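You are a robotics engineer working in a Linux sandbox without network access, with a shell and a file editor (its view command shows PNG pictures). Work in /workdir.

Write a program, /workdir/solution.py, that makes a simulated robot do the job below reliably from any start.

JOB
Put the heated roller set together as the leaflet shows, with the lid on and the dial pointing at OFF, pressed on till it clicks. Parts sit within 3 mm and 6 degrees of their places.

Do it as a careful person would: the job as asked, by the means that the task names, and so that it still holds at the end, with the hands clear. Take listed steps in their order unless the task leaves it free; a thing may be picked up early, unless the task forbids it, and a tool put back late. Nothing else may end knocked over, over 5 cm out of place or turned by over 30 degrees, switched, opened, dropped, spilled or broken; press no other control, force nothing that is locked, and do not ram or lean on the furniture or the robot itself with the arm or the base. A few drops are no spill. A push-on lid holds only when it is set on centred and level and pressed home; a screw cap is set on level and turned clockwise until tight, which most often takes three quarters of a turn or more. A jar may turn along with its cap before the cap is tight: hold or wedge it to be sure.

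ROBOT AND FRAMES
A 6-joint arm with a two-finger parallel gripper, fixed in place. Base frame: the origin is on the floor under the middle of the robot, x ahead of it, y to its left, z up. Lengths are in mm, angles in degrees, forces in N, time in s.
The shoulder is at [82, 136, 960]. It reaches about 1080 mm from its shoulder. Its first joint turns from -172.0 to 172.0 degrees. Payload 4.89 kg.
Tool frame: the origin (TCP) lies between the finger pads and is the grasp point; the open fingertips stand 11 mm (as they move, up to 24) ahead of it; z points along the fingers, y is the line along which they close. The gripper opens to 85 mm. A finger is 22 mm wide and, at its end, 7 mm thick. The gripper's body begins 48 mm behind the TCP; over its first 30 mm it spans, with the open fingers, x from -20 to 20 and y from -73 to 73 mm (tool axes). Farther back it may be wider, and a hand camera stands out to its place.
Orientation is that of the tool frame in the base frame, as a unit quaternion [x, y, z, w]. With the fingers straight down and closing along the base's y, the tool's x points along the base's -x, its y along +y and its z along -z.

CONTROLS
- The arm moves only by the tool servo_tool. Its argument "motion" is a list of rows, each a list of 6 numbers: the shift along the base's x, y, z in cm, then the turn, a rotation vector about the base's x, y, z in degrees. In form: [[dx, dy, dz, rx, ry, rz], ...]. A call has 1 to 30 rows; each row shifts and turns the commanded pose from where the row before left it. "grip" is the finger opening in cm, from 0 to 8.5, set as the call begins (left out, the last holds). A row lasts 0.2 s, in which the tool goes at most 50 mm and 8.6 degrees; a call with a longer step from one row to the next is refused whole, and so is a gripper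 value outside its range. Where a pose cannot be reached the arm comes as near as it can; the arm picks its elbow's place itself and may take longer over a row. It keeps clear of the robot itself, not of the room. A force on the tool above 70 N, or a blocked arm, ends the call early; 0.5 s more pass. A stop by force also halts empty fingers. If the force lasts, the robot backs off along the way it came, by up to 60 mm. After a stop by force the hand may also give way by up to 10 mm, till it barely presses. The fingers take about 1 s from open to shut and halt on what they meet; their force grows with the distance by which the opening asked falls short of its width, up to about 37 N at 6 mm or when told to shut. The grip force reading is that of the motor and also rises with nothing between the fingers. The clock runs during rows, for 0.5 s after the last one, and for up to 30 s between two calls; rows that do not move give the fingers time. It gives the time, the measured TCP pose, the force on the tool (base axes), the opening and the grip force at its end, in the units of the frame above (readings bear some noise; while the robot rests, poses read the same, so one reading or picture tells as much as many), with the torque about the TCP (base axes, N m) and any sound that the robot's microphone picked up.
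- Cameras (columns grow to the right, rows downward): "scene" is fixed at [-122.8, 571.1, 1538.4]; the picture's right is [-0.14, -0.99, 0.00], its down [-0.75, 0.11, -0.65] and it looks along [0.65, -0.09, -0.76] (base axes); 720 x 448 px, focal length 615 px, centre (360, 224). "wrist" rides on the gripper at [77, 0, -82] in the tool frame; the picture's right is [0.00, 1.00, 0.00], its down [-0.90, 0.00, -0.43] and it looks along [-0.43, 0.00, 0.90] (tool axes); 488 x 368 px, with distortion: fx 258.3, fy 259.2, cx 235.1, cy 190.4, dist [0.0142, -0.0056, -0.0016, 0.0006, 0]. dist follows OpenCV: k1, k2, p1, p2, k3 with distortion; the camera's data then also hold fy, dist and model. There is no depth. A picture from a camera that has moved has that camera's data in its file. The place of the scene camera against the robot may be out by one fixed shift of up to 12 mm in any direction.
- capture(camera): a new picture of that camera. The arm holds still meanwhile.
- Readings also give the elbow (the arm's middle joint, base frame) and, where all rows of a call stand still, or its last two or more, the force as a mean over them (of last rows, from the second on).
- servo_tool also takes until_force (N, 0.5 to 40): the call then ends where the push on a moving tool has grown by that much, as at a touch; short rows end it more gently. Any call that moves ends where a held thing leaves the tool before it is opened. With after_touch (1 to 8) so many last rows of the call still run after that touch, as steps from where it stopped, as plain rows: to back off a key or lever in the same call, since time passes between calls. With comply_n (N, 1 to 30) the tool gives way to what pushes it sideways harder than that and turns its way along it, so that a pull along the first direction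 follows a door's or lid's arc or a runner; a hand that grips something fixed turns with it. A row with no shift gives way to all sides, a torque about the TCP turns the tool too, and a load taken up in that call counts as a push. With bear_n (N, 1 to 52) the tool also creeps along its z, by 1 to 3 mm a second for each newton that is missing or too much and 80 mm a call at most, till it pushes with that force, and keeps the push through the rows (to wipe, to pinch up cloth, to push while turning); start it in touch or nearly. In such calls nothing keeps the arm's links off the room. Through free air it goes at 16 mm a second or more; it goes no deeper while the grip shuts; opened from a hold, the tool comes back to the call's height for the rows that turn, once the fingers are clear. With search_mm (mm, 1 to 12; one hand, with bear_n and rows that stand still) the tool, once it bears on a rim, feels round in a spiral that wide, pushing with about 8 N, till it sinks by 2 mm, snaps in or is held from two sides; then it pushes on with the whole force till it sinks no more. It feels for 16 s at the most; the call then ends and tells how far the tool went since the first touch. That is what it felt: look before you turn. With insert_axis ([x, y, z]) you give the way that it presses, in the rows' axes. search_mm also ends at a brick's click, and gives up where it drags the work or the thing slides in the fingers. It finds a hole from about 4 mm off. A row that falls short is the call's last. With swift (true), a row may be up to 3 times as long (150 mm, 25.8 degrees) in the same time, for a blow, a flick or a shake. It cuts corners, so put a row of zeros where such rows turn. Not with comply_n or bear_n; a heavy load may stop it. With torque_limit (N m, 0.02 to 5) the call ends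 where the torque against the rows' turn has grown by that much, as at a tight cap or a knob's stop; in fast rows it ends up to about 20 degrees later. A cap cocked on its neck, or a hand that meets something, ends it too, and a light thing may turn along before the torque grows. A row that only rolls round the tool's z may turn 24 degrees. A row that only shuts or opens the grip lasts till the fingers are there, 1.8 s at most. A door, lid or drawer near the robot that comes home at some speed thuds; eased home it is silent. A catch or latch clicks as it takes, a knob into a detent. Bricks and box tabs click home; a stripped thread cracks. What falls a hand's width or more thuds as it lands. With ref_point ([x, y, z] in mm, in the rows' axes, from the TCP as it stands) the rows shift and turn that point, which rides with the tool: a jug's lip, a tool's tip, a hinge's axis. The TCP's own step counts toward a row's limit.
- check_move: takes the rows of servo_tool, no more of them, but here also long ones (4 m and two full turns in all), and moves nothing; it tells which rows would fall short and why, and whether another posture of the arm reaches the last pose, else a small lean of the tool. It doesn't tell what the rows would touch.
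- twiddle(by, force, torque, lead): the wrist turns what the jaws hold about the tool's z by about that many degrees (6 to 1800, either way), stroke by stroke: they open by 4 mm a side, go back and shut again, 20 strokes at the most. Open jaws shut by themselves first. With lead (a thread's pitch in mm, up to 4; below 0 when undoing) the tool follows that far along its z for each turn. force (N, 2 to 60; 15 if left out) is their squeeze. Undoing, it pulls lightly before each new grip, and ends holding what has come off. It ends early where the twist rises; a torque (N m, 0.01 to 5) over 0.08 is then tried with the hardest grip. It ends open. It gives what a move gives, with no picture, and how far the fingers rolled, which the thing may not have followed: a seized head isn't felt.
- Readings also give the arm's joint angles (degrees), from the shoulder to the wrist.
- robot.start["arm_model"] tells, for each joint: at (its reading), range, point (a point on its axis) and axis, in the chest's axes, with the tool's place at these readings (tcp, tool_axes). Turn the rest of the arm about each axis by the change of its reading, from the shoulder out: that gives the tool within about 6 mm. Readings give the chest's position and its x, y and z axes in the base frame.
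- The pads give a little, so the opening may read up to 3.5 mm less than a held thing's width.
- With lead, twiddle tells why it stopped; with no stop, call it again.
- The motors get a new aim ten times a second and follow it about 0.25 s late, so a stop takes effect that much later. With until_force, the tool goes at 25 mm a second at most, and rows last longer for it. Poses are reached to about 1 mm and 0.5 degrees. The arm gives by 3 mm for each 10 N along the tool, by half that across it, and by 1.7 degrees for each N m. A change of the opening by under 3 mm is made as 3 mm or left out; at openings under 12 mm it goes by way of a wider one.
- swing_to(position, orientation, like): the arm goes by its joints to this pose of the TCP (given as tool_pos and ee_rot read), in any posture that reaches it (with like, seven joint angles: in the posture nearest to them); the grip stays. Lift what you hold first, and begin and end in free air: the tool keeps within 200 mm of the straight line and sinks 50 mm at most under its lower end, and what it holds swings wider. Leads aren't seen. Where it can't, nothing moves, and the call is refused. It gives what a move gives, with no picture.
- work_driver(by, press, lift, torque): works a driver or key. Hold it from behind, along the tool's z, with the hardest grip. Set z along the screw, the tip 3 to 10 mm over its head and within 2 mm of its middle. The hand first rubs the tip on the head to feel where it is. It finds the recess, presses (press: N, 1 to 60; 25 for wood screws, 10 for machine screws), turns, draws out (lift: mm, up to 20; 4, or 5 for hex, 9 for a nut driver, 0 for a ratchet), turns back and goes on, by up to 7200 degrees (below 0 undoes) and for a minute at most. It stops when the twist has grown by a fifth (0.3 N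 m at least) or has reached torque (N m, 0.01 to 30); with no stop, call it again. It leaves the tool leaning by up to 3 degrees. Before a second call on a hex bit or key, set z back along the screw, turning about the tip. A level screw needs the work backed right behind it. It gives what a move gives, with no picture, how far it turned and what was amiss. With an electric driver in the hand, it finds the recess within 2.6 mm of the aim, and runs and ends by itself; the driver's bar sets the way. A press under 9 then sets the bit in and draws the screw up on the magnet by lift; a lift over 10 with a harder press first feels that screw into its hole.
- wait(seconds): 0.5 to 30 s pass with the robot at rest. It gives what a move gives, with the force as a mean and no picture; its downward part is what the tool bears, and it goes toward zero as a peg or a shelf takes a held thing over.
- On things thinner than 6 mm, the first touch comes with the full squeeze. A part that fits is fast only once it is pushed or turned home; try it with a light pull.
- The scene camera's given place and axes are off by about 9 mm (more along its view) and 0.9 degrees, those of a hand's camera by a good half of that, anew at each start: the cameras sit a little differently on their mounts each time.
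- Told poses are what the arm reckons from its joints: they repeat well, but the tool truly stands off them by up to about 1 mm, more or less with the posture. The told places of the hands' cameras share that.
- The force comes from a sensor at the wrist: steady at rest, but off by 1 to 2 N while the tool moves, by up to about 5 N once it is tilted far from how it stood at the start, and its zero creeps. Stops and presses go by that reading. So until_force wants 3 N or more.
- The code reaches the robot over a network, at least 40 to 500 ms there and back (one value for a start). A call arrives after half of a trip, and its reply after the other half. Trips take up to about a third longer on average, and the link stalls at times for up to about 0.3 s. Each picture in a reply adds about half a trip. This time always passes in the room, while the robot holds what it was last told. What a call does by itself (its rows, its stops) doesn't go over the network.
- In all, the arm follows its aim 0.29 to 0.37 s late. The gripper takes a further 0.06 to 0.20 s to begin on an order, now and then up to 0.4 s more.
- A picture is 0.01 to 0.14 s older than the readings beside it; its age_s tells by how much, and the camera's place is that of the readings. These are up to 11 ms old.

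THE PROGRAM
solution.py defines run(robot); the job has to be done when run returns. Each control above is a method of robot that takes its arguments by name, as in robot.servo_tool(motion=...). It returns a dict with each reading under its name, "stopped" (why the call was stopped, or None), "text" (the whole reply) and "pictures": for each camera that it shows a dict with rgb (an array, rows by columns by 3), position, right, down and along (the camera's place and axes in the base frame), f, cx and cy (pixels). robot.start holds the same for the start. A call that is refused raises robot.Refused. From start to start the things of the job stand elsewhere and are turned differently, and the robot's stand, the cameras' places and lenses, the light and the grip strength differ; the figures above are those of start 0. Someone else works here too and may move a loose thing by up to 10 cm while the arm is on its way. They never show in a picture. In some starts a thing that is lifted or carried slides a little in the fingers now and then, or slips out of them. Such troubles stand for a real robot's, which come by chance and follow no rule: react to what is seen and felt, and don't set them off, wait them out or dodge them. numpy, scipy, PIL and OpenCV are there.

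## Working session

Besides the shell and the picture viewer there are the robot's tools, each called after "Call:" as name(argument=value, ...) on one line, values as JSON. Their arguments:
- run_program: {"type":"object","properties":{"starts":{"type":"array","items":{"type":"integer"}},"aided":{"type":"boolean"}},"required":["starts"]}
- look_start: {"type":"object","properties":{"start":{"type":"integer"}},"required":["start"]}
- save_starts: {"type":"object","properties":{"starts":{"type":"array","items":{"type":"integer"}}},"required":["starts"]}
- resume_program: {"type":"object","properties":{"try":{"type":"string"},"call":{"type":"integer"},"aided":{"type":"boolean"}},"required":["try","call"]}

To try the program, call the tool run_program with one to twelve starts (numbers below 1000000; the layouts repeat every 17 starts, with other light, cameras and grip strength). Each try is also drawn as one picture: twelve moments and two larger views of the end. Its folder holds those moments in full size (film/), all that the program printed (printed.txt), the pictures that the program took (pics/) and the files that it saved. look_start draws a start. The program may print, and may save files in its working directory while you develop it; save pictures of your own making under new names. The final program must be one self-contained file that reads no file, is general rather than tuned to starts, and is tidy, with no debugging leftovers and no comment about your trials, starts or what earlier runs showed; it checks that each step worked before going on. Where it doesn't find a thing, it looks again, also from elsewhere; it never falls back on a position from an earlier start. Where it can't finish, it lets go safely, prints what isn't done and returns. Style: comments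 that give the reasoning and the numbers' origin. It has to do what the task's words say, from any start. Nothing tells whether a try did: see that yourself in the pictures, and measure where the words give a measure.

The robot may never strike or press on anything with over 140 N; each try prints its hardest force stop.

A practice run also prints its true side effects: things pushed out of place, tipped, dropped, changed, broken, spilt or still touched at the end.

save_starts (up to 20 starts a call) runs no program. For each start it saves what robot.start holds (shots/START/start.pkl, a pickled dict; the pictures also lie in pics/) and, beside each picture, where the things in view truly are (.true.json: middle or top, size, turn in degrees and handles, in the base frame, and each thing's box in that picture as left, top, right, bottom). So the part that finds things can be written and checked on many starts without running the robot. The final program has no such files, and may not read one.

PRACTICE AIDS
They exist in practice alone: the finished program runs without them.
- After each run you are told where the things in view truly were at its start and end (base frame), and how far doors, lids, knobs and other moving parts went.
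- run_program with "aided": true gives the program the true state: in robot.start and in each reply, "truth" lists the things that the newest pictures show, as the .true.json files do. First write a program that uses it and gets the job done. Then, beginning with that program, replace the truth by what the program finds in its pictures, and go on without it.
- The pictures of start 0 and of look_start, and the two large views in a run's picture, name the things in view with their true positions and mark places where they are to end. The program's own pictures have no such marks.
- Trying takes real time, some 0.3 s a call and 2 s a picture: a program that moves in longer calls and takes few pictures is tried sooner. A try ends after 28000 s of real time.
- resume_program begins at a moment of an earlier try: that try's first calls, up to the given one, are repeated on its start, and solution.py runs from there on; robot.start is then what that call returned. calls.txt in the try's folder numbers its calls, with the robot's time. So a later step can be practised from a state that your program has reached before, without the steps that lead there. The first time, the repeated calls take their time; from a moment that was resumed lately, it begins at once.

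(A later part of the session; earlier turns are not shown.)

```bash
cd /workdir; cat src/g_calibrate.py src/h_find.py src/h_tumble.py src/i_plan.py
```

```text
# ---------------------------------------------------------------- calibrating the hand's camera

def roller_tops(views, table):
    """The white discs on the rollers: their rough places, and (view, number, pixel) for each
    time that one was seen."""
    places, sightings = [], []
    for view, kind in itertools.product(views, ROLLERS):
        body = view.colour(kind.colour)
        for pixels in blobs(ndimage.binary_fill_holes(body) & ~body, 8):
            foot = view.on_level(pixels.mean(0), table + kind.height) - kind.height * UP
            thing = Thing(kind, shift(foot))
            move, found = settle([Edges(view, [thing], only=slice(1))], thing.pose, (3, 3, 0, 0, 0, 0))
            thing.pose = move @ thing.pose
            top = thing.place + kind.height * UP
            if found < 0.7 or settle([Edges(view, [thing])], shift(top), (0, 0, 0, 3, 3, 0))[1] < 0.6:
                continue
            # Told places err by up to 20 mm; rollers stand 60 mm and more apart.
            same = [i for i, place in enumerate(places) if norm(place - top) < 40]
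            if not same:
                places.append(top)
            sightings.append((view, same[0] if same else len(places) - 1, view.project(top)))
    return places, sightings


def calibrate(views, table):
    """The camera's told mount, its correction, and the table's height; None if the views do
    not settle them.  Only with the right correction do the rays to a roller's top meet, which
    fixes all but the camera's distance along the tool; the open pads in the picture fix that."""
    mounts = np.array([inv(view.tool) @ view.told for view in views])
    mount = shift(mounts[:, :3, 3].mean(0))
    mount[:3, :3] = Rotation.from_matrix(mounts[:, :3, :3]).mean().as_matrix()
    places, sightings = roller_tops(views, table)
    if len(sightings) - len(places) < 6:
        return None
    # In the mean of all pictures the room is washed out and only the hand is sharp.
    still = View({**views[0].picture, "rgb": np.mean([view.rgb for view in views], 0)})
    marks = apply(still.told @ inv(mount), [PAD_EDGES[i, 0] * (1, side, 1) for i in (2, 5) for side in (-1, 1)])

    def errors(x, pads):
        fix = motion(x[:6])
        tops = np.column_stack([x[7:].reshape(-1, 2), np.full(len(places), x[6] + ROLLERS[0].height)])
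        seen = [view.project(tops[i], view.told @ fix) - pixel for view, i, pixel in sightings]
        seen += [] if pads is None else [*(still.project(marks, still.told @ fix) - pads)]
        # Pixels are good to 0.3; the mount is out by some 5 mm (8 along its view) and 0.5 degrees.
        return np.concatenate([np.ravel(seen) / 0.3, x[:6] / (5, 5, 8, 0.5, 0.5, 0.5), [(x[6] - table) / 30]])

    x = np.concatenate([np.zeros(6), [table], np.ravel([place[:2] for place in places])])
    x = least_squares(errors, x, loss="soft_l1", args=(None,)).x
    pads = Thing(PADS, still.correct(mount, motion(x[:6])).tool)
    moves = grid(pads.pose, span(6, 0.7), span(3.5, 0.7), span(24, 1.2), 0, 0, 0)
    pads.pose = moves[sweep([Edges(still, [pads])], moves).argmax()] @ pads.pose
    move, found = settle([Edges(still, [pads])], pads.pose, (2, 2, 2, 0.2, 0.2, 0.2))
    result = least_squares(errors, x, loss="soft_l1",
                           args=(still.project(apply(move @ pads.pose @ inv(still.tool), marks)),))
    if found < 0.7 or np.median(abs(result.fun)) > 1.5:
        return None
    return mount, motion(result.x[:6]), result.x[6]
# ---------------------------------------------------------------- finding the parts

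def from_above(view, image, centre, half, cell):
    """A picture laid out on the level of `centre`: values, where they are valid, and places."""
    ticks = span(half, cell)
    points = centre + np.stack(np.broadcast_arrays(ticks, ticks[:, None], 0.0), -1)
    pixels = view.project(points)
    steep = unit(view.eye - points)[..., 2] > 0.5
    valid = view.inside(pixels) & (view.sample(view.clear().astype(np.float32), pixels) > 0.99) & steep
    return view.sample(image, pixels), valid, points


def peaks(score, size, least):
    rows, columns = np.nonzero((score == ndimage.maximum_filter(score, size)) & (score > least))
    return sorted(zip(rows, columns), key=lambda at: -score[at])


def guess_clamps(kind, views, centre, half):
    """A clamp's top is a thin bright ring that all views put in the same place."""
    cell = 1.25
    r = np.hypot(*np.meshgrid(span(26, cell), span(26, cell))).astype(np.float32)
    ring = lambda at: np.exp(-(r - at) ** 2) / np.exp(-(r - at) ** 2).sum()
    kernel = ring(kind.radius - 1.1) - (ring(kind.radius - 5) + ring(kind.radius + 2.8)) / 2
    total, count = 0, 0.5
    for view in views:
        image, valid, points = from_above(view, np.log(view.rgb[..., 2] + 15), centre + kind.height * UP, half, cell)
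        ridge = cv2.morphologyEx(image, cv2.MORPH_TOPHAT, cv2.getStructuringElement(cv2.MORPH_ELLIPSE, (7, 7)))
        whole = cv2.erode(valid.astype(np.uint8), np.ones((19, 19)))
        total = total + cv2.filter2D(np.tanh(ridge / 0.25) * valid, -1, kernel) * whole
        count = count + whole
    return [shift(points[at] - kind.height * UP) for at in peaks(total / count, 21, 0.14)[:5]]


def guess_guard(views, centre, half):
    """The guard is a slate rectangle with a lighter border; either way round, so far."""
    cell = 4.0
    total, count = 0, 0.2
    for view in views:
        image, valid, points = from_above(view, view.shade("slate"), centre + 6 * UP, half, cell)
        if valid.any():
            total, count = total + np.tanh(2 * (image - np.median(image[valid]))) * valid, count + valid
    if np.isscalar(total):
        return []
    offsets = np.stack(np.broadcast_arrays(span(116, cell), span(116, cell)[:, None], 3.0), -1)
    yaws, scores = np.arange(0, 180, 5), []
    for yaw in yaws:
        gap = (abs(apply(turn(-yaw), offsets)) - GUARD.half)[..., :2].max(-1)
        inside, border = (gap < -2) & (gap > -25), (gap > 3) & (gap < 14)
        scores.append(cv2.filter2D(total / count, -1, inside / inside.sum() - border / border.sum()))
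    return [shift(points[at] - 6 * UP) @ turn(yaws[np.argmax(scores, 0)[at]] + flip)
            for at in peaks(np.max(scores, 0), 31, 0.25)[:3] for flip in (0, 180)]


def guess_base(views, table):
    """The base is told by its dark red lamp, and its turn by the marks in line with that."""
    for view in views:
        # Redder than the surroundings, whatever the colour of the light; the lamp is 75 square mm.
        light = np.log(view.rgb + 15)
        red = light[..., 0] - light[..., 1:].mean(-1)
        for pixels in blobs(red - cv2.blur(red, (25, 25)) > 0.18, 6):
            lamp = view.on_level(pixels.mean(0), table + DECK)
            if 25 < len(pixels) / view.scale(lamp) ** 2 < 200:
                line = lamp + direction(np.arange(0.0, 360.0))[:, None] * np.r_[42:69:1.5, 115:134:1.5][:, None]
                spots = [view.project(line + side * np.cross(UP, unit(line - lamp))) for side in (0, -7, 7)]
                on, left, right = (view.sample(-light[..., 1], spot) for spot in spots)
                ink = np.tanh((on - np.maximum(left, right)) / 0.15) * view.inside(spots[0])
                if ink.mean(1).max() > 0.3:
                    yield shift(lamp) @ turn(float(ink.mean(1).argmax())) @ shift(-LAMP)


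def guess_coloured(kind, views, table):
    """Rollers, the dial and the lid's handle are patches of colour of a known size."""
    body = kind.outlines[0 if kind is LID else 1].points
    size = np.sort(np.ptp(body, axis=0))
    for view in views:
        for pixels in blobs(ndimage.binary_fill_holes(view.colour(kind.colour)), 30):
            place = view.on_level(pixels.mean(0), table + body[:, 2].mean())
            if 0.5 * size[0] * size[1] < len(pixels) / view.scale(place) ** 2 < 2.5 * size[1] * size[2]:
                points = view.on_level(pixels, place[2])[:, :2]
                longest = np.linalg.eigh(np.cov(points.T))[1][:, 1]
                yield shift(place[0], place[1], table) @ turn(heading(longest))


def guesses(kind, views, centre, half):
    if kind.bore:
        return guess_clamps(kind, views, centre, half)
    if kind is GUARD:
        return guess_guard(views, centre, half)
    return guess_base(views, centre[2]) if kind is BASE else guess_coloured(kind, views, centre[2])


def closest(views, point, count=4):
    views = [view for view in views if view.inside(view.project(point), -20)]
    return sorted(views, key=lambda view: -view.scale(point))[:count]


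def measure(thing, views, others, reach=0.0, yaws=(0.0,), leeway=(2, 2, 0, 0, 0, 3), riders=()):
    """Moves a thing, with those that ride on it, to where the pictures show it, searching `reach`
    mm around it at each of the given turns about the vertical.  Returns how much of its outline
    was found there (0 to 1), or None if too little of it is in view to tell."""
    views = closest(views, thing.middle)
    if not views:
        return None
    group = lambda move: [Thing(member.kind, move @ member.pose) for member in (thing, *riders)]
    trace = lambda move: [Edges(view, group(move), others) for view in views]
    frame, step = shift(thing.middle), 1.3 / views[0].scale(thing.middle)
    moves = grid(frame, span(reach, step), span(reach, step), 0, 0, 0, 0)
    trials = []
    for turned in grid(frame, 0, 0, 0, 0, 0, yaws):
        scores = sweep(trace(turned), moves)
        trials.append((scores.max(), moves[scores.argmax()] @ turned))
    move = max(trials, key=lambda trial: trial[0])[1]
    for _ in range(2):
        edges = trace(move)
        fine, found = settle(edges, move @ frame, leeway)
        move = fine @ move
    if max(e.share for e in edges) < (0.2 if thing.kind.bore or riders else 0.3):
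        return None
    for member in (thing, *riders):
        member.pose = move @ member.pose
    return found


def examine(thing, views, others, reach):
    """Measures a loose part afresh, with every turn that it may have."""
    kind = thing.kind
    if kind.bore:
        measure(thing, views, others, reach, (0, 120, 240))
        measure(thing, views, others, 0, np.arange(0, 360, 12))
        return measure(thing, views, others, 1.5, span(12, 4))
    if kind is DIAL:
        measure(thing, views, others, reach)
        return measure(thing, views, others, 0, np.arange(0, 360, 10))
    return measure(thing, views, others, reach, {LID: span(12, 4), GUARD: span(4, 2), BASE: span(4, 2)}.get(kind, (0,)))


def find(kind, views, centre, half, others):
    """Sightings (found, thing) of a standing kind within `half` of `centre`, best first."""
    results, tried = [], []
    for pose in guesses(kind, views, centre, half):
        thing = Thing(kind, pose)
        near = lambda other: norm(other[:3, 3] - thing.place) < 8 and (other[:3, 0] @ pose[:3, 0] > 0 or kind is not GUARD)
        taken = any(other.distance(apply(pose, kind.middle)) < 6 or norm(other.place - thing.place) < 25 for other in others)
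        if taken or any(map(near, tried)) or abs(thing.place - centre).max() > half:
            continue
        tried.append(pose)
        found = examine(thing, views, others, 2 if kind.bore else 12) or 0
        if found > kind.least:
            results.append((found, thing))
            others = [*others, thing] if found > 0.85 else others
    return sorted(results, key=lambda result: -result[0])


def print_cloud(views, centre):
    """Points over the table whose look is matched between two views: mostly the leaflet's print."""
    sift, matcher, features, cloud = cv2.SIFT_create(contrastThreshold=0.02), cv2.BFMatcher(), [], []
    for view in views:
        grey = cv2.normalize(view.rgb.mean(-1), None, 0, 255, cv2.NORM_MINMAX, cv2.CV_8U)
        spots, looks = sift.detectAndCompute(grey, view.clear().astype(np.uint8))
        if len(spots) > 1:
            features.append((view, view.ray([spot.pt for spot in spots]), looks))
    for (a, rays_a, looks_a), (b, rays_b, looks_b) in itertools.combinations(features, 2):
        for first, second in matcher.knnMatch(looks_a, looks_b, k=2):
            rays = np.column_stack([rays_a[first.queryIdx], -rays_b[first.trainIdx]])
            if first.distance < 0.85 * second.distance and norm(rays.sum(1)) > 0.12:
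                runs, miss, *_ = np.linalg.lstsq(rays, b.eye - a.eye, rcond=None)
                point = a.eye + runs[0] * rays[:, 0]
                if miss.sum() < 2 ** 2 and 10 < point[2] - centre[2] < 270 and norm(point - centre) < 700:
                    cloud.append(point)
    return np.array(cloud).reshape(-1, 3)


def find_leaflet(views, base):
    """The leaflet is the one tall thing near the set.  Planes of its lean that hold many points
    of the print are tried in turn, till the board's outline is found in one."""
    cloud = print_cloud(views, base.place)
    trials = []
    for yaw in range(360):
        frame = shift(base.place) @ turn(float(yaw)) @ LEAFLET_LEAN
        points = apply(inv(frame), cloud)
        points = points[points[:, 2] < -80]   # the base stands clear of it, in front
        if len(points):
            on = abs(points[:, 2] - points[:, 2:]) < 3
            board = points[on[on.sum(1).argmax()]]
            # A heap of points on one part counts less than as many that are spread out.
            patches = len(np.unique(np.round(board[:, :2] / 20), axis=0))
            x, _, depth = np.median(board, 0)
            trials.append((patches, yaw, frame @ shift(x, -depth * frame[2, 2] / frame[2, 1], depth)))
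    results = []
    for patches, yaw, pose in sorted(trials, key=lambda trial: -trial[0]):
        if patches > 5 and len(results) < 6 and all(abs(wrap(yaw - other[1])) > 6 for other in results):
            leaflet = Thing(LEAFLET, pose)
            results.append((fit_leaflet(leaflet, views), yaw, leaflet))
    found, _, leaflet = max(results, default=(0, 0, None))
    return leaflet if found > 0.7 else None


def fit_leaflet(leaflet, views):
    """Slides the board along its foot to where its sides show, then fits its outline."""
    ticks = span(420, 1.0)
    lines = apply(leaflet.pose, np.stack(np.broadcast_arrays(ticks[:, None], np.arange(3.0, 297, 4), 0), -1))
    total = 0
    for view in views:
        pixels = view.project(lines)
        valid = view.inside(pixels) & (view.sample(view.clear().astype(np.float32), pixels) > 0.99)
        contrast = view.across(None, pixels, unit(np.gradient(pixels, axis=1))[..., ::-1] * (-1, 1))
        total = total + (valid * (edginess(contrast) - 0.3)).sum(1)
    sides = ndimage.maximum_filter1d(total, 7)
    leaflet.pose = leaflet.pose @ shift(ticks[210 + (sides[:-420] + sides[420:]).argmax()], 0, 0)
    edges = [Edges(view, [leaflet]) for view in views]
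    level = leaflet.pose @ inv(LEAFLET_LEAN)
    moves = grid(level, span(4, 2), span(7, 1.5), 0, 0, 0, span(2.5, 0.5))
    leaflet.pose = moves[sweep(edges, moves).argmax()] @ leaflet.pose
    move, found = settle([Edges(view, [leaflet]) for view in views], level, (3, 3, 0, 0, 0, 1))
    leaflet.pose = move @ leaflet.pose
    return found
# ---------------------------------------------------------------- finding parts that have fallen

def stray_colour(view, colour, others):
    """Where a picture shows a colour that none of the known things accounts for."""
    mask = view.colour(colour).astype(np.uint8)
    for thing in others:
        if thing.kind is LEAFLET or thing.kind.colour == colour:
            points = thing.surface() if thing.kind is not LID else apply(thing.pose, LID.outlines[0].points)
            hull = cv2.convexHull(view.project(points).clip(-3000, 3000).astype(np.int32))
            cv2.fillConvexPoly(mask, hull, 0)
            cv2.polylines(mask, [hull], True, 0, 5)
    return mask > 0


def stray_spots(kind, views, others, table):
    """Rough places of patches that have a part's colour and could be part of it by their size."""
    _, radius, length = kind.core
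    whole = 2 * radius * (length + 8)
    for view in views:
        rim = ~ndimage.binary_erosion(view.clear(), iterations=3)
        mask = ndimage.binary_closing(stray_colour(view, kind.colour, others), iterations=2)
        for pixels in blobs(mask, 8):
            place = view.on_level(pixels.mean(0), table + radius)
            if 0.06 < len(pixels) / view.scale(place) ** 2 / whole < 3 and not rim[tuple(pixels.T[::-1])].any():
                yield place


def guess_cores(kind, views, spot, others, table):
    """Poses of a part's coloured cylinder that put most of its skin on that colour in all views.
    Places are tried on a 3 mm lattice up to 100 mm over the table, axes 12 degrees apart."""
    _, radius, length = kind.core
    cell, pad = 3.0, int(np.hypot(radius, length / 2) / 3 + 1)
    size = np.array([25, 25, 33])
    corner = np.array([*(spot[:2] - 12 * cell), table + 6]) - pad * cell
    lattice = corner + cell * np.moveaxis(np.indices(size + 2 * pad), 0, -1)
    volumes = []
    for view in views:
        mask = stray_colour(view, kind.colour, others).astype(np.float32)
        pixels = view.project(lattice)
        volumes.append(view.sample(cv2.GaussianBlur(mask, (0, 0), 1.5), pixels) * view.inside(pixels))
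    rounds = direction(np.arange(0.0, 360.0, 22.5))
    normals = np.tile(rounds, (3, 1))
    skin = np.vstack([(radius - 0.5) * rounds + z * UP for z in (-length / 2, 0, length / 2)])
    trials = []
    for slope in range(0, 91, 15):
        for yaw in np.linspace(0, 360, max(int(30 * direction(slope)[1]), 1), endpoint=False):
            axes = turn(yaw) @ turn([0, slope, 0])
            steps = np.round(apply(axes, skin) / cell).astype(int) + pad
            score, count = 0, 0
            for view, volume in zip(views, volumes):
                for x, y, z in steps[apply(axes, normals) @ unit(view.eye - spot) > 0.15]:
                    score, count = score + volume[x:x + size[0], y:y + size[1], z:z + size[2]], count + 1
            if count:
                score = ndimage.uniform_filter(score / count, 2) + score / count
                at = np.array(np.unravel_index(score.argmax(), size))
                trials.append((score.max(), shift(corner + cell * (at + pad)) @ axes))
    poses = []
    for score, pose in sorted(trials, key=lambda trial: -trial[0]):
        if score > 0.3 and all(abs(pose[:3, 2] @ other[:3, 2]) < 0.94 for other in poses):
            poses.append(pose)
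    return poses[:4]


def fit_freely(thing, views, others, spans):
    """Fits all six freedoms, reaching less far each time.  Gives the share of the outline that was
    found, and the length of outline in view."""
    for reach in spans:
        edges = [Edges(view, [thing], others) for view in views]
        move, found = settle(edges, shift(thing.middle), (6, 6, 6, 10, 10, 10), (reach, reach))
        thing.pose = move @ thing.pose
    return found, sum(e.weights.sum() for e in edges)


def find_fallen(kind, views, spot, others, table):
    """A part near a spot, in any pose, from close pictures of several sides; or None."""
    views = closest(views, spot)
    trials = []
    for core in guess_cores(kind, views, spot, others, table):
        for flip in (0, 180)[:1 if kind.bore or kind is LID else 2]:
            spun = [Thing(kind, core @ turn([flip, 0, 0]) @ turn(spin) @ inv(kind.core[0]))
                    for spin in np.arange(0.0, 360.0 if kind.period > 10 else 1, 20.0)]
            # The spin shows only in fine lines, so the rest is fitted roughly for each.
            for part in spun:
                found, seen = fit_freely(part, views, others, (5, 3))
                trials.append(((found - 0.3) * seen, part))
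    results = []
    for _, part in sorted(trials, key=lambda trial: -trial[0])[:6]:
        found, seen = fit_freely(part, views, others, (4, 2.5, 1.5, 1.5))
        points = part.surface()
        # It lies neither in the table nor in another thing.
        sunk = min(points[:, 2].min() - table, *(other.distance(points).min() for other in others if other.kind is not LID))
        if found > 0.9 * kind.least and sunk > -4:
            results.append(((found - 0.4) * seen, found, part))
    if not results:
        return None
    _, part.found, part = max(results, key=lambda result: result[0])
    if kind.bore and tilt(part.pose) > 90:
        part.pose = part.pose @ OTHER_END
    if part.upright:
        part.pose = shift(part.place) @ turn(heading(part.pose[:3, 0]))
    return part
# ---------------------------------------------------------------- choosing a grasp

# By how much the fingers are wider than a part to come round it, and to let go of it between
# its neighbours; the opening changes by no less than 3 mm.
OPEN, RELEASE = 20.0, 6.0


def pinch(point, width, spin, lean, back=0.0):
    """The tool's pose that has the pads' middle, 11 mm from their tip, `back` short of a point."""
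    return shift(point) @ hand(spin, lean) @ shift(0, 0, 11 - back - fingertip(width))


def grasps_of(kind, hold, tumbling):
    """Poses of the tool in a part's frame.  A leaning pad reaches lower with its corner and is set
    higher by as much.  A round part that is to be turned over is held at its middle."""
    spins, width, point = hold
    if tumbling and kind.round:
        return np.array([pinch(kind.middle + higher * UP, width, spin, lean, back) for spin in spins
                         for lean in range(-150, 151, 15) for back in (0, 6, 12) for higher in (0, 4)])
    return np.array([pinch(point + 11 * (abs(direction(lean)).sum() - 1) * UP, width, spin, lean)
                     for spin in spins for lean in range(-60, 61, 10)])


def gaps(arm, poses, balls, things, table):
    """For each tool pose, the free space between hand or wrist and the table, then each thing."""
    points = np.einsum("mij,nj->mni", poses[:, :3, :3], balls[:, :3]) + poses[:, None, :3, 3]
    points = np.concatenate([points, arm.posture(poses)[2]], 1)
    radii = np.concatenate([balls[:, 3], np.full(4, 65.0)])
    return np.stack([(distance - radii).min(-1) for distance in
                     (points[..., 2] - table, *(thing.distance(points) for thing in things))], -1)


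def effort(arm, poses, balls, things, table, lift):
    """How bad each tool pose is: infinite where it or the way up from it is out of reach, or
    where the hand touches something; else growing as room and reach get tight, and as the
    fingers lean or close askew."""
    cost = np.full(len(poses), np.inf)
    lean, skew = np.degrees([np.arccos(-poses[:, 2, 2].clip(-1, 1)), np.arcsin(abs(poses[:, 2, 1]).clip(0, 1))])
    ok = (lean < 66) & (skew < 35) & arm.reaches(poses) & arm.reaches(shift(0, 0, lift) @ poses)
    if ok.any():
        spare, roll, _ = arm.posture(poses[ok])
        near = [thing for thing in things if thing.distance(poses[ok, :3, 3]).min() < 350]
        room = gaps(arm, poses[ok], balls, near, table)
        tight = (np.maximum(10 - room, 0) ** 2).sum(-1) / 10 + np.maximum(30 - spare, 0) / 10
        cost[ok] = np.where(room.min(-1) > 0.5, tight + abs(roll) / 90 + lean[ok] / 10 + skew[ok] / 3, np.inf)
    return cost


class Plan:
    """The best grasp that serves both to take a part and to set it down at one of the targets.
    `extras` is what each target costs afterwards."""

    def __init__(self, arm, part, targets, others, table, extras=0.0):
        kind, targets = part.kind, np.array(targets)
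        self.cost, self.seats = np.inf, False
        if not len(targets):
            return
        # On the table a part may leave at a slant; off or onto a post it goes straight.
        lift = lambda pose: kind.entry + 12 if pose[2, 3] > table + DECK else 10
        for rank, hold in enumerate(kind.holds):
            width = hold[1]
            grasps = grasps_of(kind, hold, not part.upright or tilt(targets[0]) > 45)
            wide, narrow = hand_balls(width + OPEN), hand_balls(width + RELEASE)
            take = 15 * rank + effort(arm, part.pose @ grasps, np.vstack([wide, narrow]), [part, *others],
                                      table, lift(part.pose))
            for i in np.argsort(take):
                if take[i] >= self.cost:
                    break
                cost = take[i] + extras + effort(arm, targets @ grasps[i], narrow, others, table, lift(targets[0]))
                if cost.min() < self.cost:
                    self.cost, self.target = cost.min(), targets[cost.argmin()]
                    self.grasp, self.width = grasps[i], width


def stops(kind, turns, spots, others, table):
    """The poses, of those given turns, in which a part can rest on spots of the table."""
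    poses = []
    for spot, turned in itertools.product(spots, turns):
        stop = Thing(kind, turned)
        pose = shift(*(spot - stop.middle)[:2], table - stop.surface()[:, 2].min()) @ turned
        if all(other.distance(apply(pose, kind.box)).min() > 10 for other in others):
            poses.append(pose)
    return poses


def route(arm, part, seat, others, table, spots):
    """The next move of a part.  It goes to its seat if it stands and one grasp serves both ends.
    Else it is stood on a free spot of the table; and if the hand cannot do that at once, it is
    first laid down there with its top towards the robot."""
    kind = part.kind
    seats = [seat @ turn(yaw) for yaw in np.arange(0.0, 360.0, kind.period)]
    if part.upright:
        plan = Plan(arm, part, seats, others, table)
        plan.seats = plan.cost < np.inf
        if plan.seats:
            return plan
    standing = stops(kind, [turn(yaw) for yaw in np.arange(0.0, 360.0, 30.0)], spots, others, table)
    if part.upright:
        extras = [Plan(arm, Thing(kind, stop), seats, others, table).cost for stop in standing]
        return Plan(arm, part, standing, others, table, np.array(extras))
    plan = Plan(arm, part, standing, others, table)
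    if plan.cost == np.inf and kind.bore:
        part.pose = part.pose @ OTHER_END
        plan = Plan(arm, part, standing, others, table)
    if plan.cost == np.inf and kind.round:
        lying = [turn(arm.inward(part.place) + yaw) @ turn([0, 90, 0]) @ turn(spin) for yaw in (-40, 0, 40)
                 for spin in ((90, 270) if kind.bore else range(0, 360, 20))]
        plan = Plan(arm, part, stops(kind, lying, spots, others, table), others, table)
    return plan
```

```bash
cd /workdir; cat src/j_job.py; cat dev/t_log.py
```

```text
# ---------------------------------------------------------------- the job

TABLE = 740.0   # a table's usual height, as a first guess; the calibration measures it
SAFE = 115.0    # over the table; the fitted rollers, at 100, are the tallest things but the leaflet
HIGH = 300.0    # height of the TCP for wide views; the leaflet ends at 265
TOUCH = 6.0     # a force that is well over the sensor's 2 N of error in motion
# Where to look, as (outward, leftward, turn of the hand) from the base: the parts lie within
# about 350 mm of it, and one wide view covers about 500 by 350 mm.
SURVEY = [(-150, -230, -20), (-170, 0, 0), (-150, 230, 20), (90, 230, 0), (90, 0, 0), (90, -230, 0)]


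class Job:
    def __init__(self, robot):
        self.robot, self.arm = robot, Arm(robot)
        self.table, self.calibration = TABLE, None
        self.camera = inv(self.arm.pose) @ View(robot.start["pictures"]["wrist"]).told
        self.base, self.leaflet = None, None
        self.steps = list(STEPS)            # those still to do
        self.loose, self.fitted = [], []
        self.vacated = []                   # places on the table where parts stood
        self.held, self.in_hand = None, None    # the part in the fingers, its pose in the tool

    def things(self, *but):
        return [thing for thing in (self.base, self.leaflet, *self.loose, *self.fitted)
                if thing and thing not in but]

    # ------------------------------------------------------------ moving

    def balls(self):
        """The hand and its load in the tool frame."""
        balls = hand_balls(self.arm.width)
        if self.held:
            box = apply(self.in_hand, self.held.kind.box)
            balls = np.vstack([balls, np.column_stack([box, np.zeros(len(box))])])
        return balls

    def room(self, poses):
        tall = [self.leaflet] if self.leaflet else []
        return gaps(self.arm, poses, self.balls(), tall, self.table).min(-1)

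    def aloft(self, pose):
        """The pose, raised till hand and load pass over all but the leaflet."""
        balls = self.balls()
        lowest = (apply(pose, balls[:, :3])[:, 2] - balls[:, 3]).min()
        return self.arm.within_reach(shift(0, 0, max(self.table + SAFE - lowest, 0)) @ pose)

    def go_over(self, pose):
        goal = self.aloft(pose)
        self.arm.travel(goal, max(goal[2, 3], self.aloft(self.arm.goal)[2, 3]), self.room)

    def feel(self, pose):
        """Goes straight to a pose, slowly; False if it touches something on the way."""
        return self.arm.line(pose, 20, TOUCH)

    def withdraw(self):
        """Straight up out of the parts; 65 mm take a part off its post."""
        self.arm.line(self.arm.within_reach(shift(0, 0, 65) @ self.arm.goal), 80)

    # ------------------------------------------------------------ looking

    def snap(self):
        picture = self.robot.capture(camera="wrist")["pictures"]["wrist"]
        view = View(picture, self.arm.pose, self.arm.width)
        return view.correct(*self.calibration) if self.calibration else view

    def look_at(self, point, height, skew=0.0, slant=0):
        """A picture of a point with the TCP so high over the table, and the camera on the side
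        that lies `skew` from the robot's.  The hand leans by `slant`, and more where it must for
        reach.  The point is put 14 degrees off the fingers' direction, in the middle of what
        they leave free of the picture."""
        point = np.array([*point[:2], max(point[2], self.table + 20)])
        for level, turned, lean in itertools.product((height, HIGH), (1, 0.8, 0.5, 0), range(-slant, -41, -10)):
            pose = hand(self.arm.inward(point) + turned * skew, lean)
            sight, eye = apply(pose @ turn([0, -14, 0]), UP), apply(pose, self.camera[:3, 3])
            pose[:3, 3] = point - eye + sight * (self.table + level + eye[2] - point[2]) / sight[2]
            if self.arm.reaches(pose) and self.room(pose[None])[0] > 15:
                break
        self.go_over(pose)
        return self.snap()

    def look_from_front(self, point, height):
        """The clamps' gaps show only from the front of the base."""
        return self.look_at(point, height, wrap(heading(-self.base.pose[:3, 1]) - self.arm.inward(point)), 10)

    def scan(self, centre, offsets, height=HIGH):
        """Pictures of points round a centre, but for those at the robot's own body."""
        outward = -direction(self.arm.inward(centre))
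        for out, left, skew in offsets:
            point = centre + out * outward + left * np.cross(UP, outward)
            if norm((point - self.arm.root)[:2]) > 350:
                yield self.look_at(point, height, skew)

    def on_table(self, point):
        return np.array([*point[:2], self.table])

    def survey(self):
        """Calibrates the camera, and finds base, leaflet and parts."""
        centre = rough_centre(View(self.robot.start["pictures"]["scene"]), self.table)
        if centre is None:
            centre = rough_centre(View(self.robot.capture(camera="scene")["pictures"]["scene"]), self.table)
        if centre is None:
            raise Failed("the set is not in sight")
        self.arm.grip(85)
        views = [self.look_at(centre, HIGH)]
        seen = [pose[:3, 3] for pose in guess_base(views, self.table)]
        middle = min(seen, key=lambda place: norm(place - centre), default=centre)
        for wider in (1.0, 0.6, 1.6):
            views += self.scan(middle, np.array(SURVEY) * (wider, wider, 1 / wider))
            result = calibrate(views, self.table)
            if result:
                *self.calibration, self.table = result
                views = [view.correct(*self.calibration) for view in views]
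                if self.spot_base(views, middle) and norm((self.base.place - middle)[:2]) < 100:
                    break
                middle = self.base.place if self.base else middle
        if not self.base:
            raise Failed("the base is not found" if self.calibration else "the rollers are not found")
        self.leaflet = find_leaflet(views, self.base)
        if not self.leaflet:
            views += self.scan(self.base.place, [(160, left, 0) for left in (-300, -100, 100, 300)])
            self.leaflet = find_leaflet(views, self.base)
        self.take_stock(views, self.base.place, 560)
        self.check_base(self.look_at(self.base.place, 190))

    def spot_base(self, views, near):
        sightings = find(BASE, views, self.on_table(near), 600, [])
        if sightings:
            pose = sightings[0][1].pose
            for part in self.fitted:
                part.pose = pose @ inv(self.base.pose) @ part.pose
            self.base = sightings[0][1]
        return bool(sightings)

    def check_base(self, view):
        """Measures the base, with what is on it, in a close picture; looks for it if it is gone."""
        others = [*self.loose, *([self.held] if self.held else [])]
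        before = [(thing, thing.pose) for thing in (self.base, *self.fitted)]
        found = measure(self.base, [view], others, 3, leeway=(1.5, 1.5, 0.5, 0, 0, 0.5), riders=self.fitted)
        if found is not None and found < 0.35:
            for thing, pose in before:
                thing.pose = pose
            views = []
            for view in self.scan(self.base.place, [(0, 0, -50), (0, 0, 50), (-100, 0, 0), (0, 0, -110), (0, 0, 110)], 260):
                views.append(view)
                if len(views) > 1 and self.spot_base(views, self.base.place):
                    return
            raise Failed("the base is gone")

    def missing(self, kind):
        return sum(step[0] is kind for step in self.steps) - sum(part.kind is kind for part in self.loose)

    def take_stock(self, views, centre, half):
        """Finds in the pictures those parts whose place is not known.  The lid comes before the
        dial, which its handle resembles; the clamps' sizes compete for each ring."""
        for kinds in (ROLLERS, [GUARD], [LID], [DIAL], CLAMPS):
            sightings = [sighting for kind in kinds if self.missing(kind)
                         for sighting in find(kind, views, self.on_table(centre), half, self.things())]
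            for _, part in sorted(sightings, key=lambda sighting: -sighting[0]):
                if self.missing(part.kind) and all(norm(part.place - other.place) > 25 for other in self.loose):
                    self.loose.append(part)

    def review(self, view, part):
        """Measures a part and its neighbours in a close picture.  Those that are not where they
        were are struck from the list, and sought in that picture.  True if the part is there."""
        for other in sorted(self.loose, key=lambda other: other is not part):
            if other is part:
                # On a post, the turn has just been measured from a better side.
                on_post = part.place[2] > self.table + DECK - 5
                found = (measure(part, [view], self.things(part), 2, leeway=(2, 2, 0, 0, 0, 0)) if on_post
                         else examine(part, [view], self.things(part), 5)) or 0
                gone = found < part.kind.least
            else:
                trial = Thing(other.kind, other.pose)
                near = norm(other.place - part.place) < 200 and view.inside(view.project(other.place), 30)
                found = measure(trial, [view], self.things(other), 2) if near else None
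                gone = found is not None and found < 0.4 * other.kind.least
            if gone:
                self.loose.remove(other)
        self.take_stock([view], part.place, 250)
        return part in self.loose

    def search(self, kind, near):
        """Looks for a part round the place where it was last known, then over the whole set."""
        self.arm.grip(85)
        ring = [(0, 0, 0)] + [(*130 * direction(angle)[:2], 0) for angle in (180, 90, 0, 270)]
        for centre, offsets, height in ((near, ring, 200), (self.base.place, np.array(SURVEY) * 1.3, HIGH)):
            views = []
            for view in self.scan(centre, offsets, height):
                views.append(view)
                self.take_stock(views, centre, 300 if height < HIGH else 650)
                if any(part.kind is kind for part in self.loose):
                    return
        raise Failed(f"the {kind.name} is not found")

    # ------------------------------------------------------------ handling

    def plan(self, part, seat):
        """A grasp for the part, and the pose that it goes to: None for its seat."""
        others, target = self.things(part), self.base.pose @ seat
        plan = Plan(self.arm, part, target, others, self.table)
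        if plan.cost < np.inf:
            return plan, None
        spots = sorted(self.vacated, key=lambda spot: norm(spot - part.place))[:4]
        stop = detour(self.arm, part, target, others, self.table, [*spots, part.place])
        if stop is None:
            raise Failed(f"the hand cannot get at the {part.kind.name}")
        return Plan(self.arm, part, stop, others, self.table), stop

    def take(self, part, seat):
        """Looks at a part from close by and takes it.  Gives the plan, or None if it failed."""
        self.arm.grip(85)
        plan, stop = self.plan(part, seat)
        self.go_over(part.pose @ plan.grasp)
        if not self.review(self.snap(), part):
            return None
        plan, stop = self.plan(part, seat)
        grasp = part.pose @ plan.grasp
        self.arm.grip(min(plan.width + OPEN, 85))
        self.go_over(grasp)
        if self.feel(self.arm.within_reach(shift(0, 0, 50) @ grasp)) and self.feel(grasp):
            self.arm.grip(0)
            if abs(self.arm.width - plan.width) < 2:
                self.hold(part, plan.width)
                self.withdraw()
                return plan, stop
            self.arm.grip(min(plan.width + OPEN, 85))
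        self.withdraw()
        return None

    def hold(self, part, width):
        """Notes how the part sits in the fingers.  As it still stands, its height and tilt are
        known; what the fit in the hand makes of them is that fit's own error."""
        view = self.snap()
        self.loose.remove(part)
        # The closing pads have drawn the part into their middle.
        middle = next(point for _, size, point in part.kind.holds if size == width)
        off = apply(inv(view.tool) @ part.pose, middle)[1]
        part.pose = shift(-off * view.tool[:3, 1]) @ part.pose
        measure(part, [view], self.things(), 1, span(9, 3) if part.kind.period > 10 else (0,), (1, 1, 0, 0, 0, 3))
        self.vacated.append(part.place)
        self.held, self.in_hand, self.arm.load = part, inv(view.tool) @ part.pose, width
        self.bias = inv(self.fit_in_hand(view, self.in_hand)[0]) @ self.in_hand

    def fit_in_hand(self, view, start, search=False):
        """The held part's pose in the tool.  It may slide and tip between the pads, and a round
        one may roll between them."""
        part = Thing(self.held.kind, view.tool @ start)
        frame = view.tool @ shift(0, 0, fingertip(self.arm.load) - 11)
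        frame[:3, 2] = part.pose[:3, 2]
        frame[:3, 0] = unit(np.cross(frame[:3, 1], frame[:3, 2]))
        frame[:3, 1] = np.cross(frame[:3, 2], frame[:3, 0])
        rolls = bool(part.kind.bore) or part.kind is DIAL
        if search:
            moves = grid(frame, span(4, 0.8), 0, span(5, 0.8), 0, span(9, 1.5), span(8 * rolls, 4))
            part.pose = moves[sweep([Edges(view, [part])], moves).argmax()] @ part.pose
        for _ in range(2):
            move, found = settle([Edges(view, [part])], frame, (1, 0.3, 1, 0.1, 2, 0.1 + 4 * rolls))
            part.pose = move @ part.pose
        return inv(view.tool) @ part.pose, found

    def check_grip(self, view):
        """Takes note of a slide in the fingers, if it is more than the fit's own scatter."""
        start = self.in_hand @ inv(self.bias)
        near, far = self.fit_in_hand(view, start), self.fit_in_hand(view, start, True)
        pose, found = far if far[1] > near[1] + 0.06 else near
        pose = pose @ self.bias
        box = self.held.kind.box
        if found > 0.7 * self.held.kind.least and norm(apply(pose, box) - apply(self.in_hand, box), axis=1).max() > 1.8:
            self.in_hand = pose
        self.held.pose = view.tool @ self.in_hand

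    def put(self, target, entry):
        """Sets the held part down at target(), which follows the base as that is measured.
        From `entry` over it on, the way down is straight.  True if it went all the way."""
        tool = lambda above=0.0: shift(0, 0, above) @ target() @ inv(self.in_hand)
        short = lambda: (self.arm.pose @ self.in_hand)[2, 3] - target()[2, 3]
        for attempt in range(3):
            self.go_over(tool())
            for _ in range(4):
                view = self.snap()
                self.check_grip(view)
                if entry:
                    self.check_base(view)
                hover = self.arm.within_reach(tool(entry + 12))
                error = apply(hover @ self.in_hand, self.held.kind.box) - apply(self.arm.goal @ self.in_hand, self.held.kind.box)
                sideways, down = norm(error[:, :2], axis=1).max(), -error[:, 2].mean()
                if sideways > 10:
                    self.go_over(hover)
                if not self.feel(hover) or (sideways < 3 and down < 25):
                    break
            self.feel(tool(-5))
            if entry and 3.2 < short() < entry + 4:
                self.spiral()
            if short() < 3.2:
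                return True
            self.arm.line(self.arm.within_reach(shift(0, 0, entry + 12 - min(short(), entry)) @ self.arm.goal), 40)
        return False

    def spiral(self):
        """Lets a part that stands on a rim feel for its hole."""
        self.arm.call(STILL, bear_n=8, search_mm=4, insert_axis=[0, 0, -1])
        self.arm.goal = self.arm.pose

    def let_go(self):
        """Releases the held part, and measures where it stands."""
        part, width = self.held, self.arm.load
        part.pose = self.arm.pose @ self.in_hand
        self.held = None
        self.arm.grip(width + RELEASE)
        self.withdraw()
        self.arm.grip(85)
        return part

    def seated(self, part, seat):
        """Whether a picture from above shows the part in its seat, within half of the 3 mm and
        two thirds of the 6 degrees that are allowed."""
        target = self.base.pose @ seat
        if part.kind.bore:
            view = self.look_from_front(apply(target, part.kind.middle), SAFE + 15)
        else:
            self.go_over(self.arm.goal)
            view = self.snap()
        part.pose = shift(*part.place[:2], target[2, 3]) @ turn(heading(part.pose[:3, 0]))
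        self.fitted.append(part)
        self.check_base(view)
        self.fitted.remove(part)
        found = measure(part, [view], self.things(), 2, span(24, 4) if part.kind.period > 10 else (0,)) or 0
        off = inv(self.base.pose @ seat) @ part.pose
        yaw = wrap(heading(off[:3, 0]) * 360 / part.kind.period) * part.kind.period / 360
        return found > 0.7 * part.kind.least and norm(off[:2, 3]) < 2.2 and (abs(yaw) < 4 or part.kind in ROLLERS)

    def press(self, dial):
        """Presses the dial on with the shut fingertips till it snaps."""
        poses = np.array([dial.pose @ shift(0, 0, DIAL.height) @ hand(spin, lean) @ shift(-11 * np.sign(-lean), 0, -fingertip(12))
                          for lean in (0, -10, 10, -20, 20, -30, 30) for spin in ANY_SPIN])
        cost = effort(self.arm, poses, 0, self.things(dial), self.table, 20) + np.arange(len(poses)) // len(ANY_SPIN) * 5
        pose = poses[cost.argmin()]
        self.arm.grip(0)
        self.go_over(pose)
        self.feel(shift(0, 0, 20) @ pose)
        self.feel(shift(0, 0, -6) @ pose)
        # The arm yields 1 mm to 2 N; a push fit takes 45 N at most.
        for _ in range(9):
            if self.snapped() or self.arm.force[2] > 52:
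                break
            self.arm.line(shift(0, 0, -4) @ self.arm.goal, 15)
        self.withdraw()
        self.arm.grip(85)
        return self.snapped()

    def snapped(self):
        return any("snap" in sound or "click" in sound for sound in self.arm.heard)

    def do_step(self, kind, seat):
        near = self.base.place
        for _ in range(8):
            if not any(part.kind is kind for part in self.loose):
                self.search(kind, near)
            part = min((part for part in self.loose if part.kind is kind), key=lambda part: norm(part.place - near))
            near = part.place
            try:
                taken = self.take(part, seat)
                if not taken:
                    continue
                plan, stop = taken
                self.arm.heard = []
                if stop is not None:
                    self.put(lambda: stop @ plan.turn, 0)
                    self.loose.append(self.let_go())
                    near = part.place
                    continue
                if not self.put(lambda: self.base.pose @ seat @ plan.turn, kind.entry):
                    raise Failed(f"the {kind.name} does not go into its place")
            except Slipped:
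                near, self.held = self.arm.pose[:3, 3], None
                self.withdraw()
                continue
            self.let_go()
            if self.seated(part, seat) and (kind is not DIAL or self.press(part)):
                self.fitted.append(part)
                return
            self.loose.append(part)
            near = part.place
        raise Failed(f"the {kind.name} could not be fitted")

    def run(self):
        self.survey()
        while self.steps:
            self.do_step(*self.steps[0])
            self.steps.pop(0)
        self.arm.line(self.arm.within_reach(shift(0, 0, 60) @ self.arm.goal))


def run(robot):
    job = Job(robot)
    try:
        job.run()
        print("The roller set is put together.")
    except (Failed, robot.Refused) as reason:
        print(f"Not done: {reason}.  Still to fit:", ", ".join(kind.name for kind, _ in job.steps))
import pickle, time, traceback
LOG=[]; NOTES=[]; TRUTH={}
np.set_printoptions(suppress=True,precision=1,linewidth=200)
def _fmt(T):
    return '(%.1f %.1f %.1f y%.1f t%.1f)'%(*T[:3,3],heading(T[:3,0]),tilt(T))
def note(*a):
    NOTES.append(' '.join(str(x) for x in a))
class Spy:
    def __init__(s,r): s.r=r; s.start=r.start; s.Refused=r.Refused; s.n=0; s.t=0; s.truth=None
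    def servo_tool(s,**k):
        s.n+=1; r=s.r.servo_tool(**k); s.t=r['time']
        extra=[x for x in r['text'].split('\n') if x.split(':')[0] not in ('time','tool_pos','ee_rot','ft_force','wrist_torque','gripper_width','grasp_force','joint angles','elbow','chest position','chest axes','mean force',"joints allow a turn about the tool's z of")]
        extra=[x.replace("the force on the tool changed by as much as was asked; the commanded pose now lies on the row's line, as far along as the tool got",'TOUCH') for x in extra]
        if extra or 'bear_n' in k or norm(r['ft_force'])>5: note('    #%d t%.0f'%(s.n,s.t),r['tool_pos'],'F',r['ft_force'],'w',r['gripper_width'],{a:b for a,b in k.items() if a!='motion'},extra)
        return r
    def capture(s,**k):
        s.n+=1; r=s.r.capture(**k); s.truth=r.get('truth'); return r
def _wrap(obj,name,fn):
    old=getattr(obj,name)
    def new(*a,**k): return fn(old,*a,**k)
    setattr(obj,name,new)
def _snap(old,job):
    v=old(job); import sys
    f=sys._getframe(2); names=[]
    while f and len(names)<3:
        if f.f_code.co_name not in('new','<lambda>') and not f.f_code.co_name.startswith('_'): names.append(f.f_code.co_name)
        f=f.f_back
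    LOG.append(dict(name=(job.steps[0][0].name if job.steps else '')+' '+names[0],call=job.robot.n,pic=v.picture,tool=job.arm.pose,goal=job.arm.goal,width=job.arm.width,truth=job.robot.truth,
        things=[(t.kind.name,t.pose.copy()) for t in job.things()],held=job.held and job.held.kind.name,in_hand=job.in_hand,step=len(STEPS)-len(job.steps),cal=job.calibration,table=job.table))
    v.idx=len(LOG)-1
    note('  pic',v.idx,'#%d'%job.robot.n,'t%.0f'%job.robot.t,'<'.join(names),'lag',job.arm.pose[:3,3]-job.arm.goal[:3,3])
    return v
_wrap(Job,'snap',_snap)
def _truth(view,thing):
    tr=LOG[view.idx]['truth']
    if not tr: return ''
    m=apply(thing.pose,thing.kind.middle+((0,thing.kind.radius*0.14,0) if thing.kind.bore else 0))
    key=thing.kind.name.split()
    c=[t for t in tr if all(k in t['name'] for k in key) and ('clamp' in t['name'])==bool(thing.kind.bore)]
    if not c: return ''
    t=min(c,key=lambda t:norm(m-t['centre']))
    return 'err %s yaw %.1f truetilt %s'%(m-t['centre'],wrap(heading(thing.pose[:3,0])-t['yaw']),t['tilt'])
_measure=measure; QUIET=[0]
def measure(thing,views,*a,**k):
    p=thing.pose; f=_measure(thing,views,*a,**k)
    if not QUIET[0]: note('    measure',thing.kind.name,f and round(f,2),_fmt(thing.pose),'moved',thing.place-p[:3,3],'%.1f'%wrap(heading(thing.pose[:3,0])-heading(p[:3,0])),_truth(views[0],thing))
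    return f
_examine=examine
def examine(thing,views,*a,**k):
    p=thing.pose; QUIET[0]+=1; f=_examine(thing,views,*a,**k); QUIET[0]-=1
    if not QUIET[0]: note('    examine',thing.kind.name,f and round(f,2),_fmt(thing.pose),'moved',thing.place-p[:3,3],'%.1f'%wrap(heading(thing.pose[:3,0])-heading(p[:3,0])),_truth(views[0],thing))
    return f
_find=find
def find(kind,*a,**k):
    QUIET[0]+=1; r=_find(kind,*a,**k); QUIET[0]-=1
    note('    find',kind.name,[(round(float(f),2),_fmt(t.pose)) for f,t in r]); return r
def _plan(old,job,part,seat):
    p,stop=old(job,part,seat); G=part.pose@p.grasp
    note('    plan cost %.0f w %.0f spin %.0f lean %.0f roll %.0f spare %.0f'%(p.cost,p.width,heading(np.cross(UP,p.grasp[:3,1])),np.degrees(np.arcsin(p.grasp[2,0])),job.arm.posture(G)[1],job.arm.posture(G)[0]),'' if stop is None else 'DETOUR '+_fmt(stop))
    return p,stop
_wrap(Job,'plan',_plan)
def _fih(old,job,view,*a):
    r=old(job,view,*a); T=r[0]; d=inv(job.in_hand)@T
    foot=T[:3,3]-job.in_hand[:3,3]
    note('    inhand %.2f'%r[1],'foot',foot,'rot',rotvec(T@inv(job.in_hand)),'H',job.in_hand[:3,3],'w',job.arm.width); return r
_wrap(Job,'fit_in_hand',_fih)
def _cg(old,job,view):
    H=job.in_hand; old(job,view)
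    note('    grip','SLID foot %s rot %s'%(job.in_hand[:3,3]-H[:3,3],rotvec(job.in_hand@inv(H))) if H is not job.in_hand else 'same',_truth(view,job.held))
_wrap(Job,'check_grip',_cg)
def _say(name):
    def f(old,job,*a,**k):
        if name=='do_step': note('STEP',len(STEPS)-len(job.steps),a[0].name,'#%d'%job.robot.n,'t%.0f'%job.robot.t)
        try: r=old(job,*a,**k)
        except Slipped: note('  !!SLIPPED in',name); raise
        if name!='do_step': note(' ',name,'->',bool(r) if name in('take','put','seated','press','review') else '')
        return r
    _wrap(Job,name,f)
for _n in 'do_step take put seated press search spiral'.split(): _say(_n)
_run=run
def run(robot):
    t=time.process_time(); spy=Spy(robot)
    try: _run(spy)
    except Exception: note(traceback.format_exc()); print(traceback.format_exc()[-400:])
    finally:
        open('notes.txt','w').write('\n'.join(NOTES)+'\n')
        pickle.dump(dict(log=LOG,start=robot.start),open('log.pkl','wb'))
        s='\n'.join(NOTES)
        print('pics',len(LOG),'calls',spy.n,'t %.0f'%spy.t,'cpu %.0f'%(time.process_time()-t),{k:s.count(k) for k in('SLID','SLIPPED in take','SLIPPED in put','spiral','search ->','False','DETOUR') if k in s})
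```

```bash
cd /workdir; cat dev/d0.py dev/t_plan.py dev/ev.sh dev/lg.py dev/t_fall.py dev/build.py dev/sub.py dev/t_step.py
```

```text
import sys,glob,pickle,time,json
exec('\n'.join(open(f).read() for f in sorted(glob.glob('/workdir/src/*.py'))))
SURV=sorted(glob.glob('/workdir/runs/01[01]_start*'),key=lambda s:int(s.split('start')[1]))
def load(run): return pickle.load(open(run+'/log.pkl','rb'))
def kind_of(n):
    for i,s in enumerate(('large','medium','small')):
        if n.startswith(s): return CLAMPS[i] if 'clamp' in n else ROLLERS[i]
    for k,v in (('base',BASE),('guard',GUARD),('lid',LID),('dial',DIAL)):
        if k in n: return v
def true_things(ts):
    out=[]
    for t in ts:
        k=kind_of(t['name'])
        if k is None: continue
        T=shift(t['centre'][0],t['centre'][1],t['foot_top_z'][0])@turn(t['yaw'])
        if k.bore: T=T@shift(0,-k.radius*0.14,0)
        out.append(Thing(k,T))
    return out
def draw(view,edges,sc=3,moves=None,im=None):
    im=cv2.resize(view.rgb.astype(np.uint8)[:,:,::-1],None,fx=sc,fy=sc,interpolation=cv2.INTER_CUBIC) if im is None else im
    for e in edges:
        if not len(e.points): continue
        o,m=e.seek(e.points,1.5)
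        for p,oo,mm in zip(view.project(e.points),o,m):
            q=((p+.5)*sc-.5)*8
            cv2.circle(im,(int(q[0]),int(q[1])),8,(0,255,0) if abs(oo)<1 and mm>.3 else (0,0,255),-1,cv2.LINE_AA,3)
    return im
def montage(ims,cols,out='/tmp/m.png'):
    H=max(i.shape[0] for i in ims);W=max(i.shape[1] for i in ims)
    ims=[cv2.copyMakeBorder(i,0,H-i.shape[0],0,W-i.shape[1],0) for i in ims]
    while len(ims)%cols: ims.append(ims[0]*0)
    cv2.imwrite(out,np.vstack([np.hstack(ims[i:i+cols]) for i in range(0,len(ims),cols)]))
np.set_printoptions(suppress=True,precision=2,linewidth=170)
def views_of(run,n=99):
    D=load(run); mount,fix,z=pickle.load(open('/tmp/fix.pkl','rb'))[run]
    ts={}
    for tr in [D['start']['truth']]+[l['truth'] for l in D['log']]:
        for t in tr: ts[t['name'],tuple(t['centre'])]=t
    return [View(l['pic'],l['tool'],l['width']).correct(mount,fix) for l in D['log'][:n]],true_things(ts.values()),z,ts
KINDS={k.name:k for k in [BASE,GUARD,DIAL,LID,*ROLLERS,*CLAMPS]}
def view_of(l):
    v=View(l['pic'],l['tool'],l['width'])
    return v.correct(*l['cal']) if l['cal'] else v
def crop(im,view,point,half,sc):
    c=view.project(point); x,y=int(c[0]*sc),int(c[1]*sc); h=int(half*view.scale(point)*sc)
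    im=cv2.copyMakeBorder(im,h,h,h,h,0); return im[y:y+2*h,x:x+2*h]
def big(view,sc): return cv2.resize(view.rgb.astype(np.uint8)[:,:,::-1],None,fx=sc,fy=sc,interpolation=cv2.INTER_CUBIC)
def survey_of(run):
    """calibrated survey views, true things, table, truth dict"""
    if '/01' in run and run.split('/')[-1][:3] in('010','011'): return views_of('/workdir/'+run if run[0]!='/' else run,7)
    D=load(run); L=D['log']; ts={}
    for tr in [D['start'].get('truth') or []]+[l['truth'] or [] for l in L[:7]]:
        for t in tr: ts[t['name'],tuple(t['centre'])]=t
    for l in L[:7]: l['cal']=L[-1]['cal']
    return [view_of(l) for l in L[:7]],true_things(ts.values()),L[-1]['table'],ts
exec(open('/workdir/dev/d0.py').read())
class R: pass
def truth(n):
    ts={}
    for f in glob.glob(f'/workdir/shots/{n}/pics/*.true.json'):
        for t in json.load(open(f))['things']: ts[t['name'],tuple(t['centre'])]=t
    return ts
leaf={}
for run in SURV:
    n=int(run.split('start')[1]); vs,th,z,_=views_of(run,7); leaf[n]=find_leaflet(vs,th[0].place)
for n in range(17):
    r=R(); r.start=pickle.load(open(f'/workdir/shots/{n}/start.pkl','rb')); arm=Arm(r)
    th=true_things(truth(n).values()); base=[t for t in th if t.kind is BASE][0]; loose=[t for t in th if t is not base]; fitted=[]
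    s='%2d(%d)'%(n,len(th)); t0=time.time()
    for kind,seat in STEPS:
        c=[t for t in loose if t.kind is kind]
        if not c: s+=' --'; fitted.append(Thing(kind,base.pose@seat)); continue
        part=c[0]; loose.remove(part)
        P=Plan(arm,part,base.pose@seat,[base,*loose,*fitted]+([leaf[n]] if n in leaf else []),740)
        if P.cost<1e9:
            lean=np.degrees(np.arcsin(-P.grasp[2,0]*-1)); s+=' %s%.0f/%.0f/%.0f'%(kind.name[-1],P.cost,heading(np.cross(P.grasp[:3,1],-UP)),lean)
        else: s+=' '+kind.name+' NONE'
        fitted.append(Thing(kind,base.pose@seat))
    print(s,'%.1fs'%(time.time()-t0))
#!/bin/bash
# key events of runs
for r in "$@"; do echo "== $r"; awk '/^STEP/{step=$0; shown=0} /SLID|SLIPPED|spiral|search ->|False|DETOUR|bear_n|heard|Error|leaves|left|stopped/{ if($0 ~ /TOUCH/ && $0 !~ /heard/) next; if(!shown){print step; shown=1}; print}' $r/notes.txt | sed -e "s/{'bear_n[^}]*}//" -e 's/stopped in row//' | cut -c1-${W:-200}; done
import sys,cv2,numpy as np,pickle
# lg.py out cols scale run [indices or names]
out,cols,sc,run=sys.argv[1],int(sys.argv[2]),float(sys.argv[3]),sys.argv[4]
log=pickle.load(open(f'{run}/log.pkl','rb'))['log']
sel=sys.argv[5:]
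idx=[]
for s in sel:
    if '-' in s: a,b=s.split('-'); idx+=range(int(a),min(int(b)+1,len(log)))
    else: idx.append(int(s))
ims=[]
for i in idx or range(len(log)):
    im=log[i]['pic']['rgb'][:,:,::-1]
    im=cv2.resize(im,None,fx=sc,fy=sc,interpolation=cv2.INTER_CUBIC if sc>1 else cv2.INTER_AREA)
    cv2.putText(im,'%d %s'%(i,log[i]['name']),(3,14),0,.5,(0,0,255),1); ims.append(im)
while len(ims)%cols: ims.append(ims[0]*0)
cv2.imwrite(out,np.vstack([np.hstack(ims[i:i+cols]) for i in range(0,len(ims),cols)]))
exec(open('/workdir/dev/d0.py').read())
L=load('runs/013_start3')['log']
for i,l in enumerate(L): print(i,l['name'],[(t['name'][:12],t['centre'],t['tilt']) for t in l['truth'] if t['tilt']>5 and 'leaf' not in t['name']])
import sys,glob
# build.py [tail files...]: concatenates src/*.py and dev tails into solution.py
parts=[open(f).read().strip('\n') for f in sorted(glob.glob('src/*.py'))+sys.argv[1:]]
open('solution.py','w').write('\n\n\n'.join(parts)+'\n')
def sub(f,a,b):
    f='/workdir/'+f; s=open(f).read(); assert s.count(a)==1,(f,a,s.count(a)); open(f,'w').write(s.replace(a,b))
def cut(f,a,b,new):
    f='/workdir/'+f; s=open(f).read(); assert s.count(a)==1,(f,a,s.count(a)); i=s.index(a); j=s.index(b,i) if b else len(s); open(f,'w').write(s[:i]+new+s[j:])
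import pickle
def run(robot):
    def rep(tag,r):
        c=robot.capture(camera='wrist')
        print(tag,r['time'],r['tool_pos'],r['ft_force'],[(t['name'][:6]+t['name'][-2:],t['centre'],t['tilt']) for t in c['truth'] if 'medium h' in t['name'] or ('large roller c' in t['name'] and t['centre'][0]>300)])
    r=robot.servo_tool(motion=[[0]*6]*2,grip=4.8); rep('g',r)
    for i in range(8):
        r=robot.servo_tool(motion=[[0,0,-0.4,0,0,0]]*2+[[0,0,-0.2,0,0,0]],until_force=6); rep(i,r)
```

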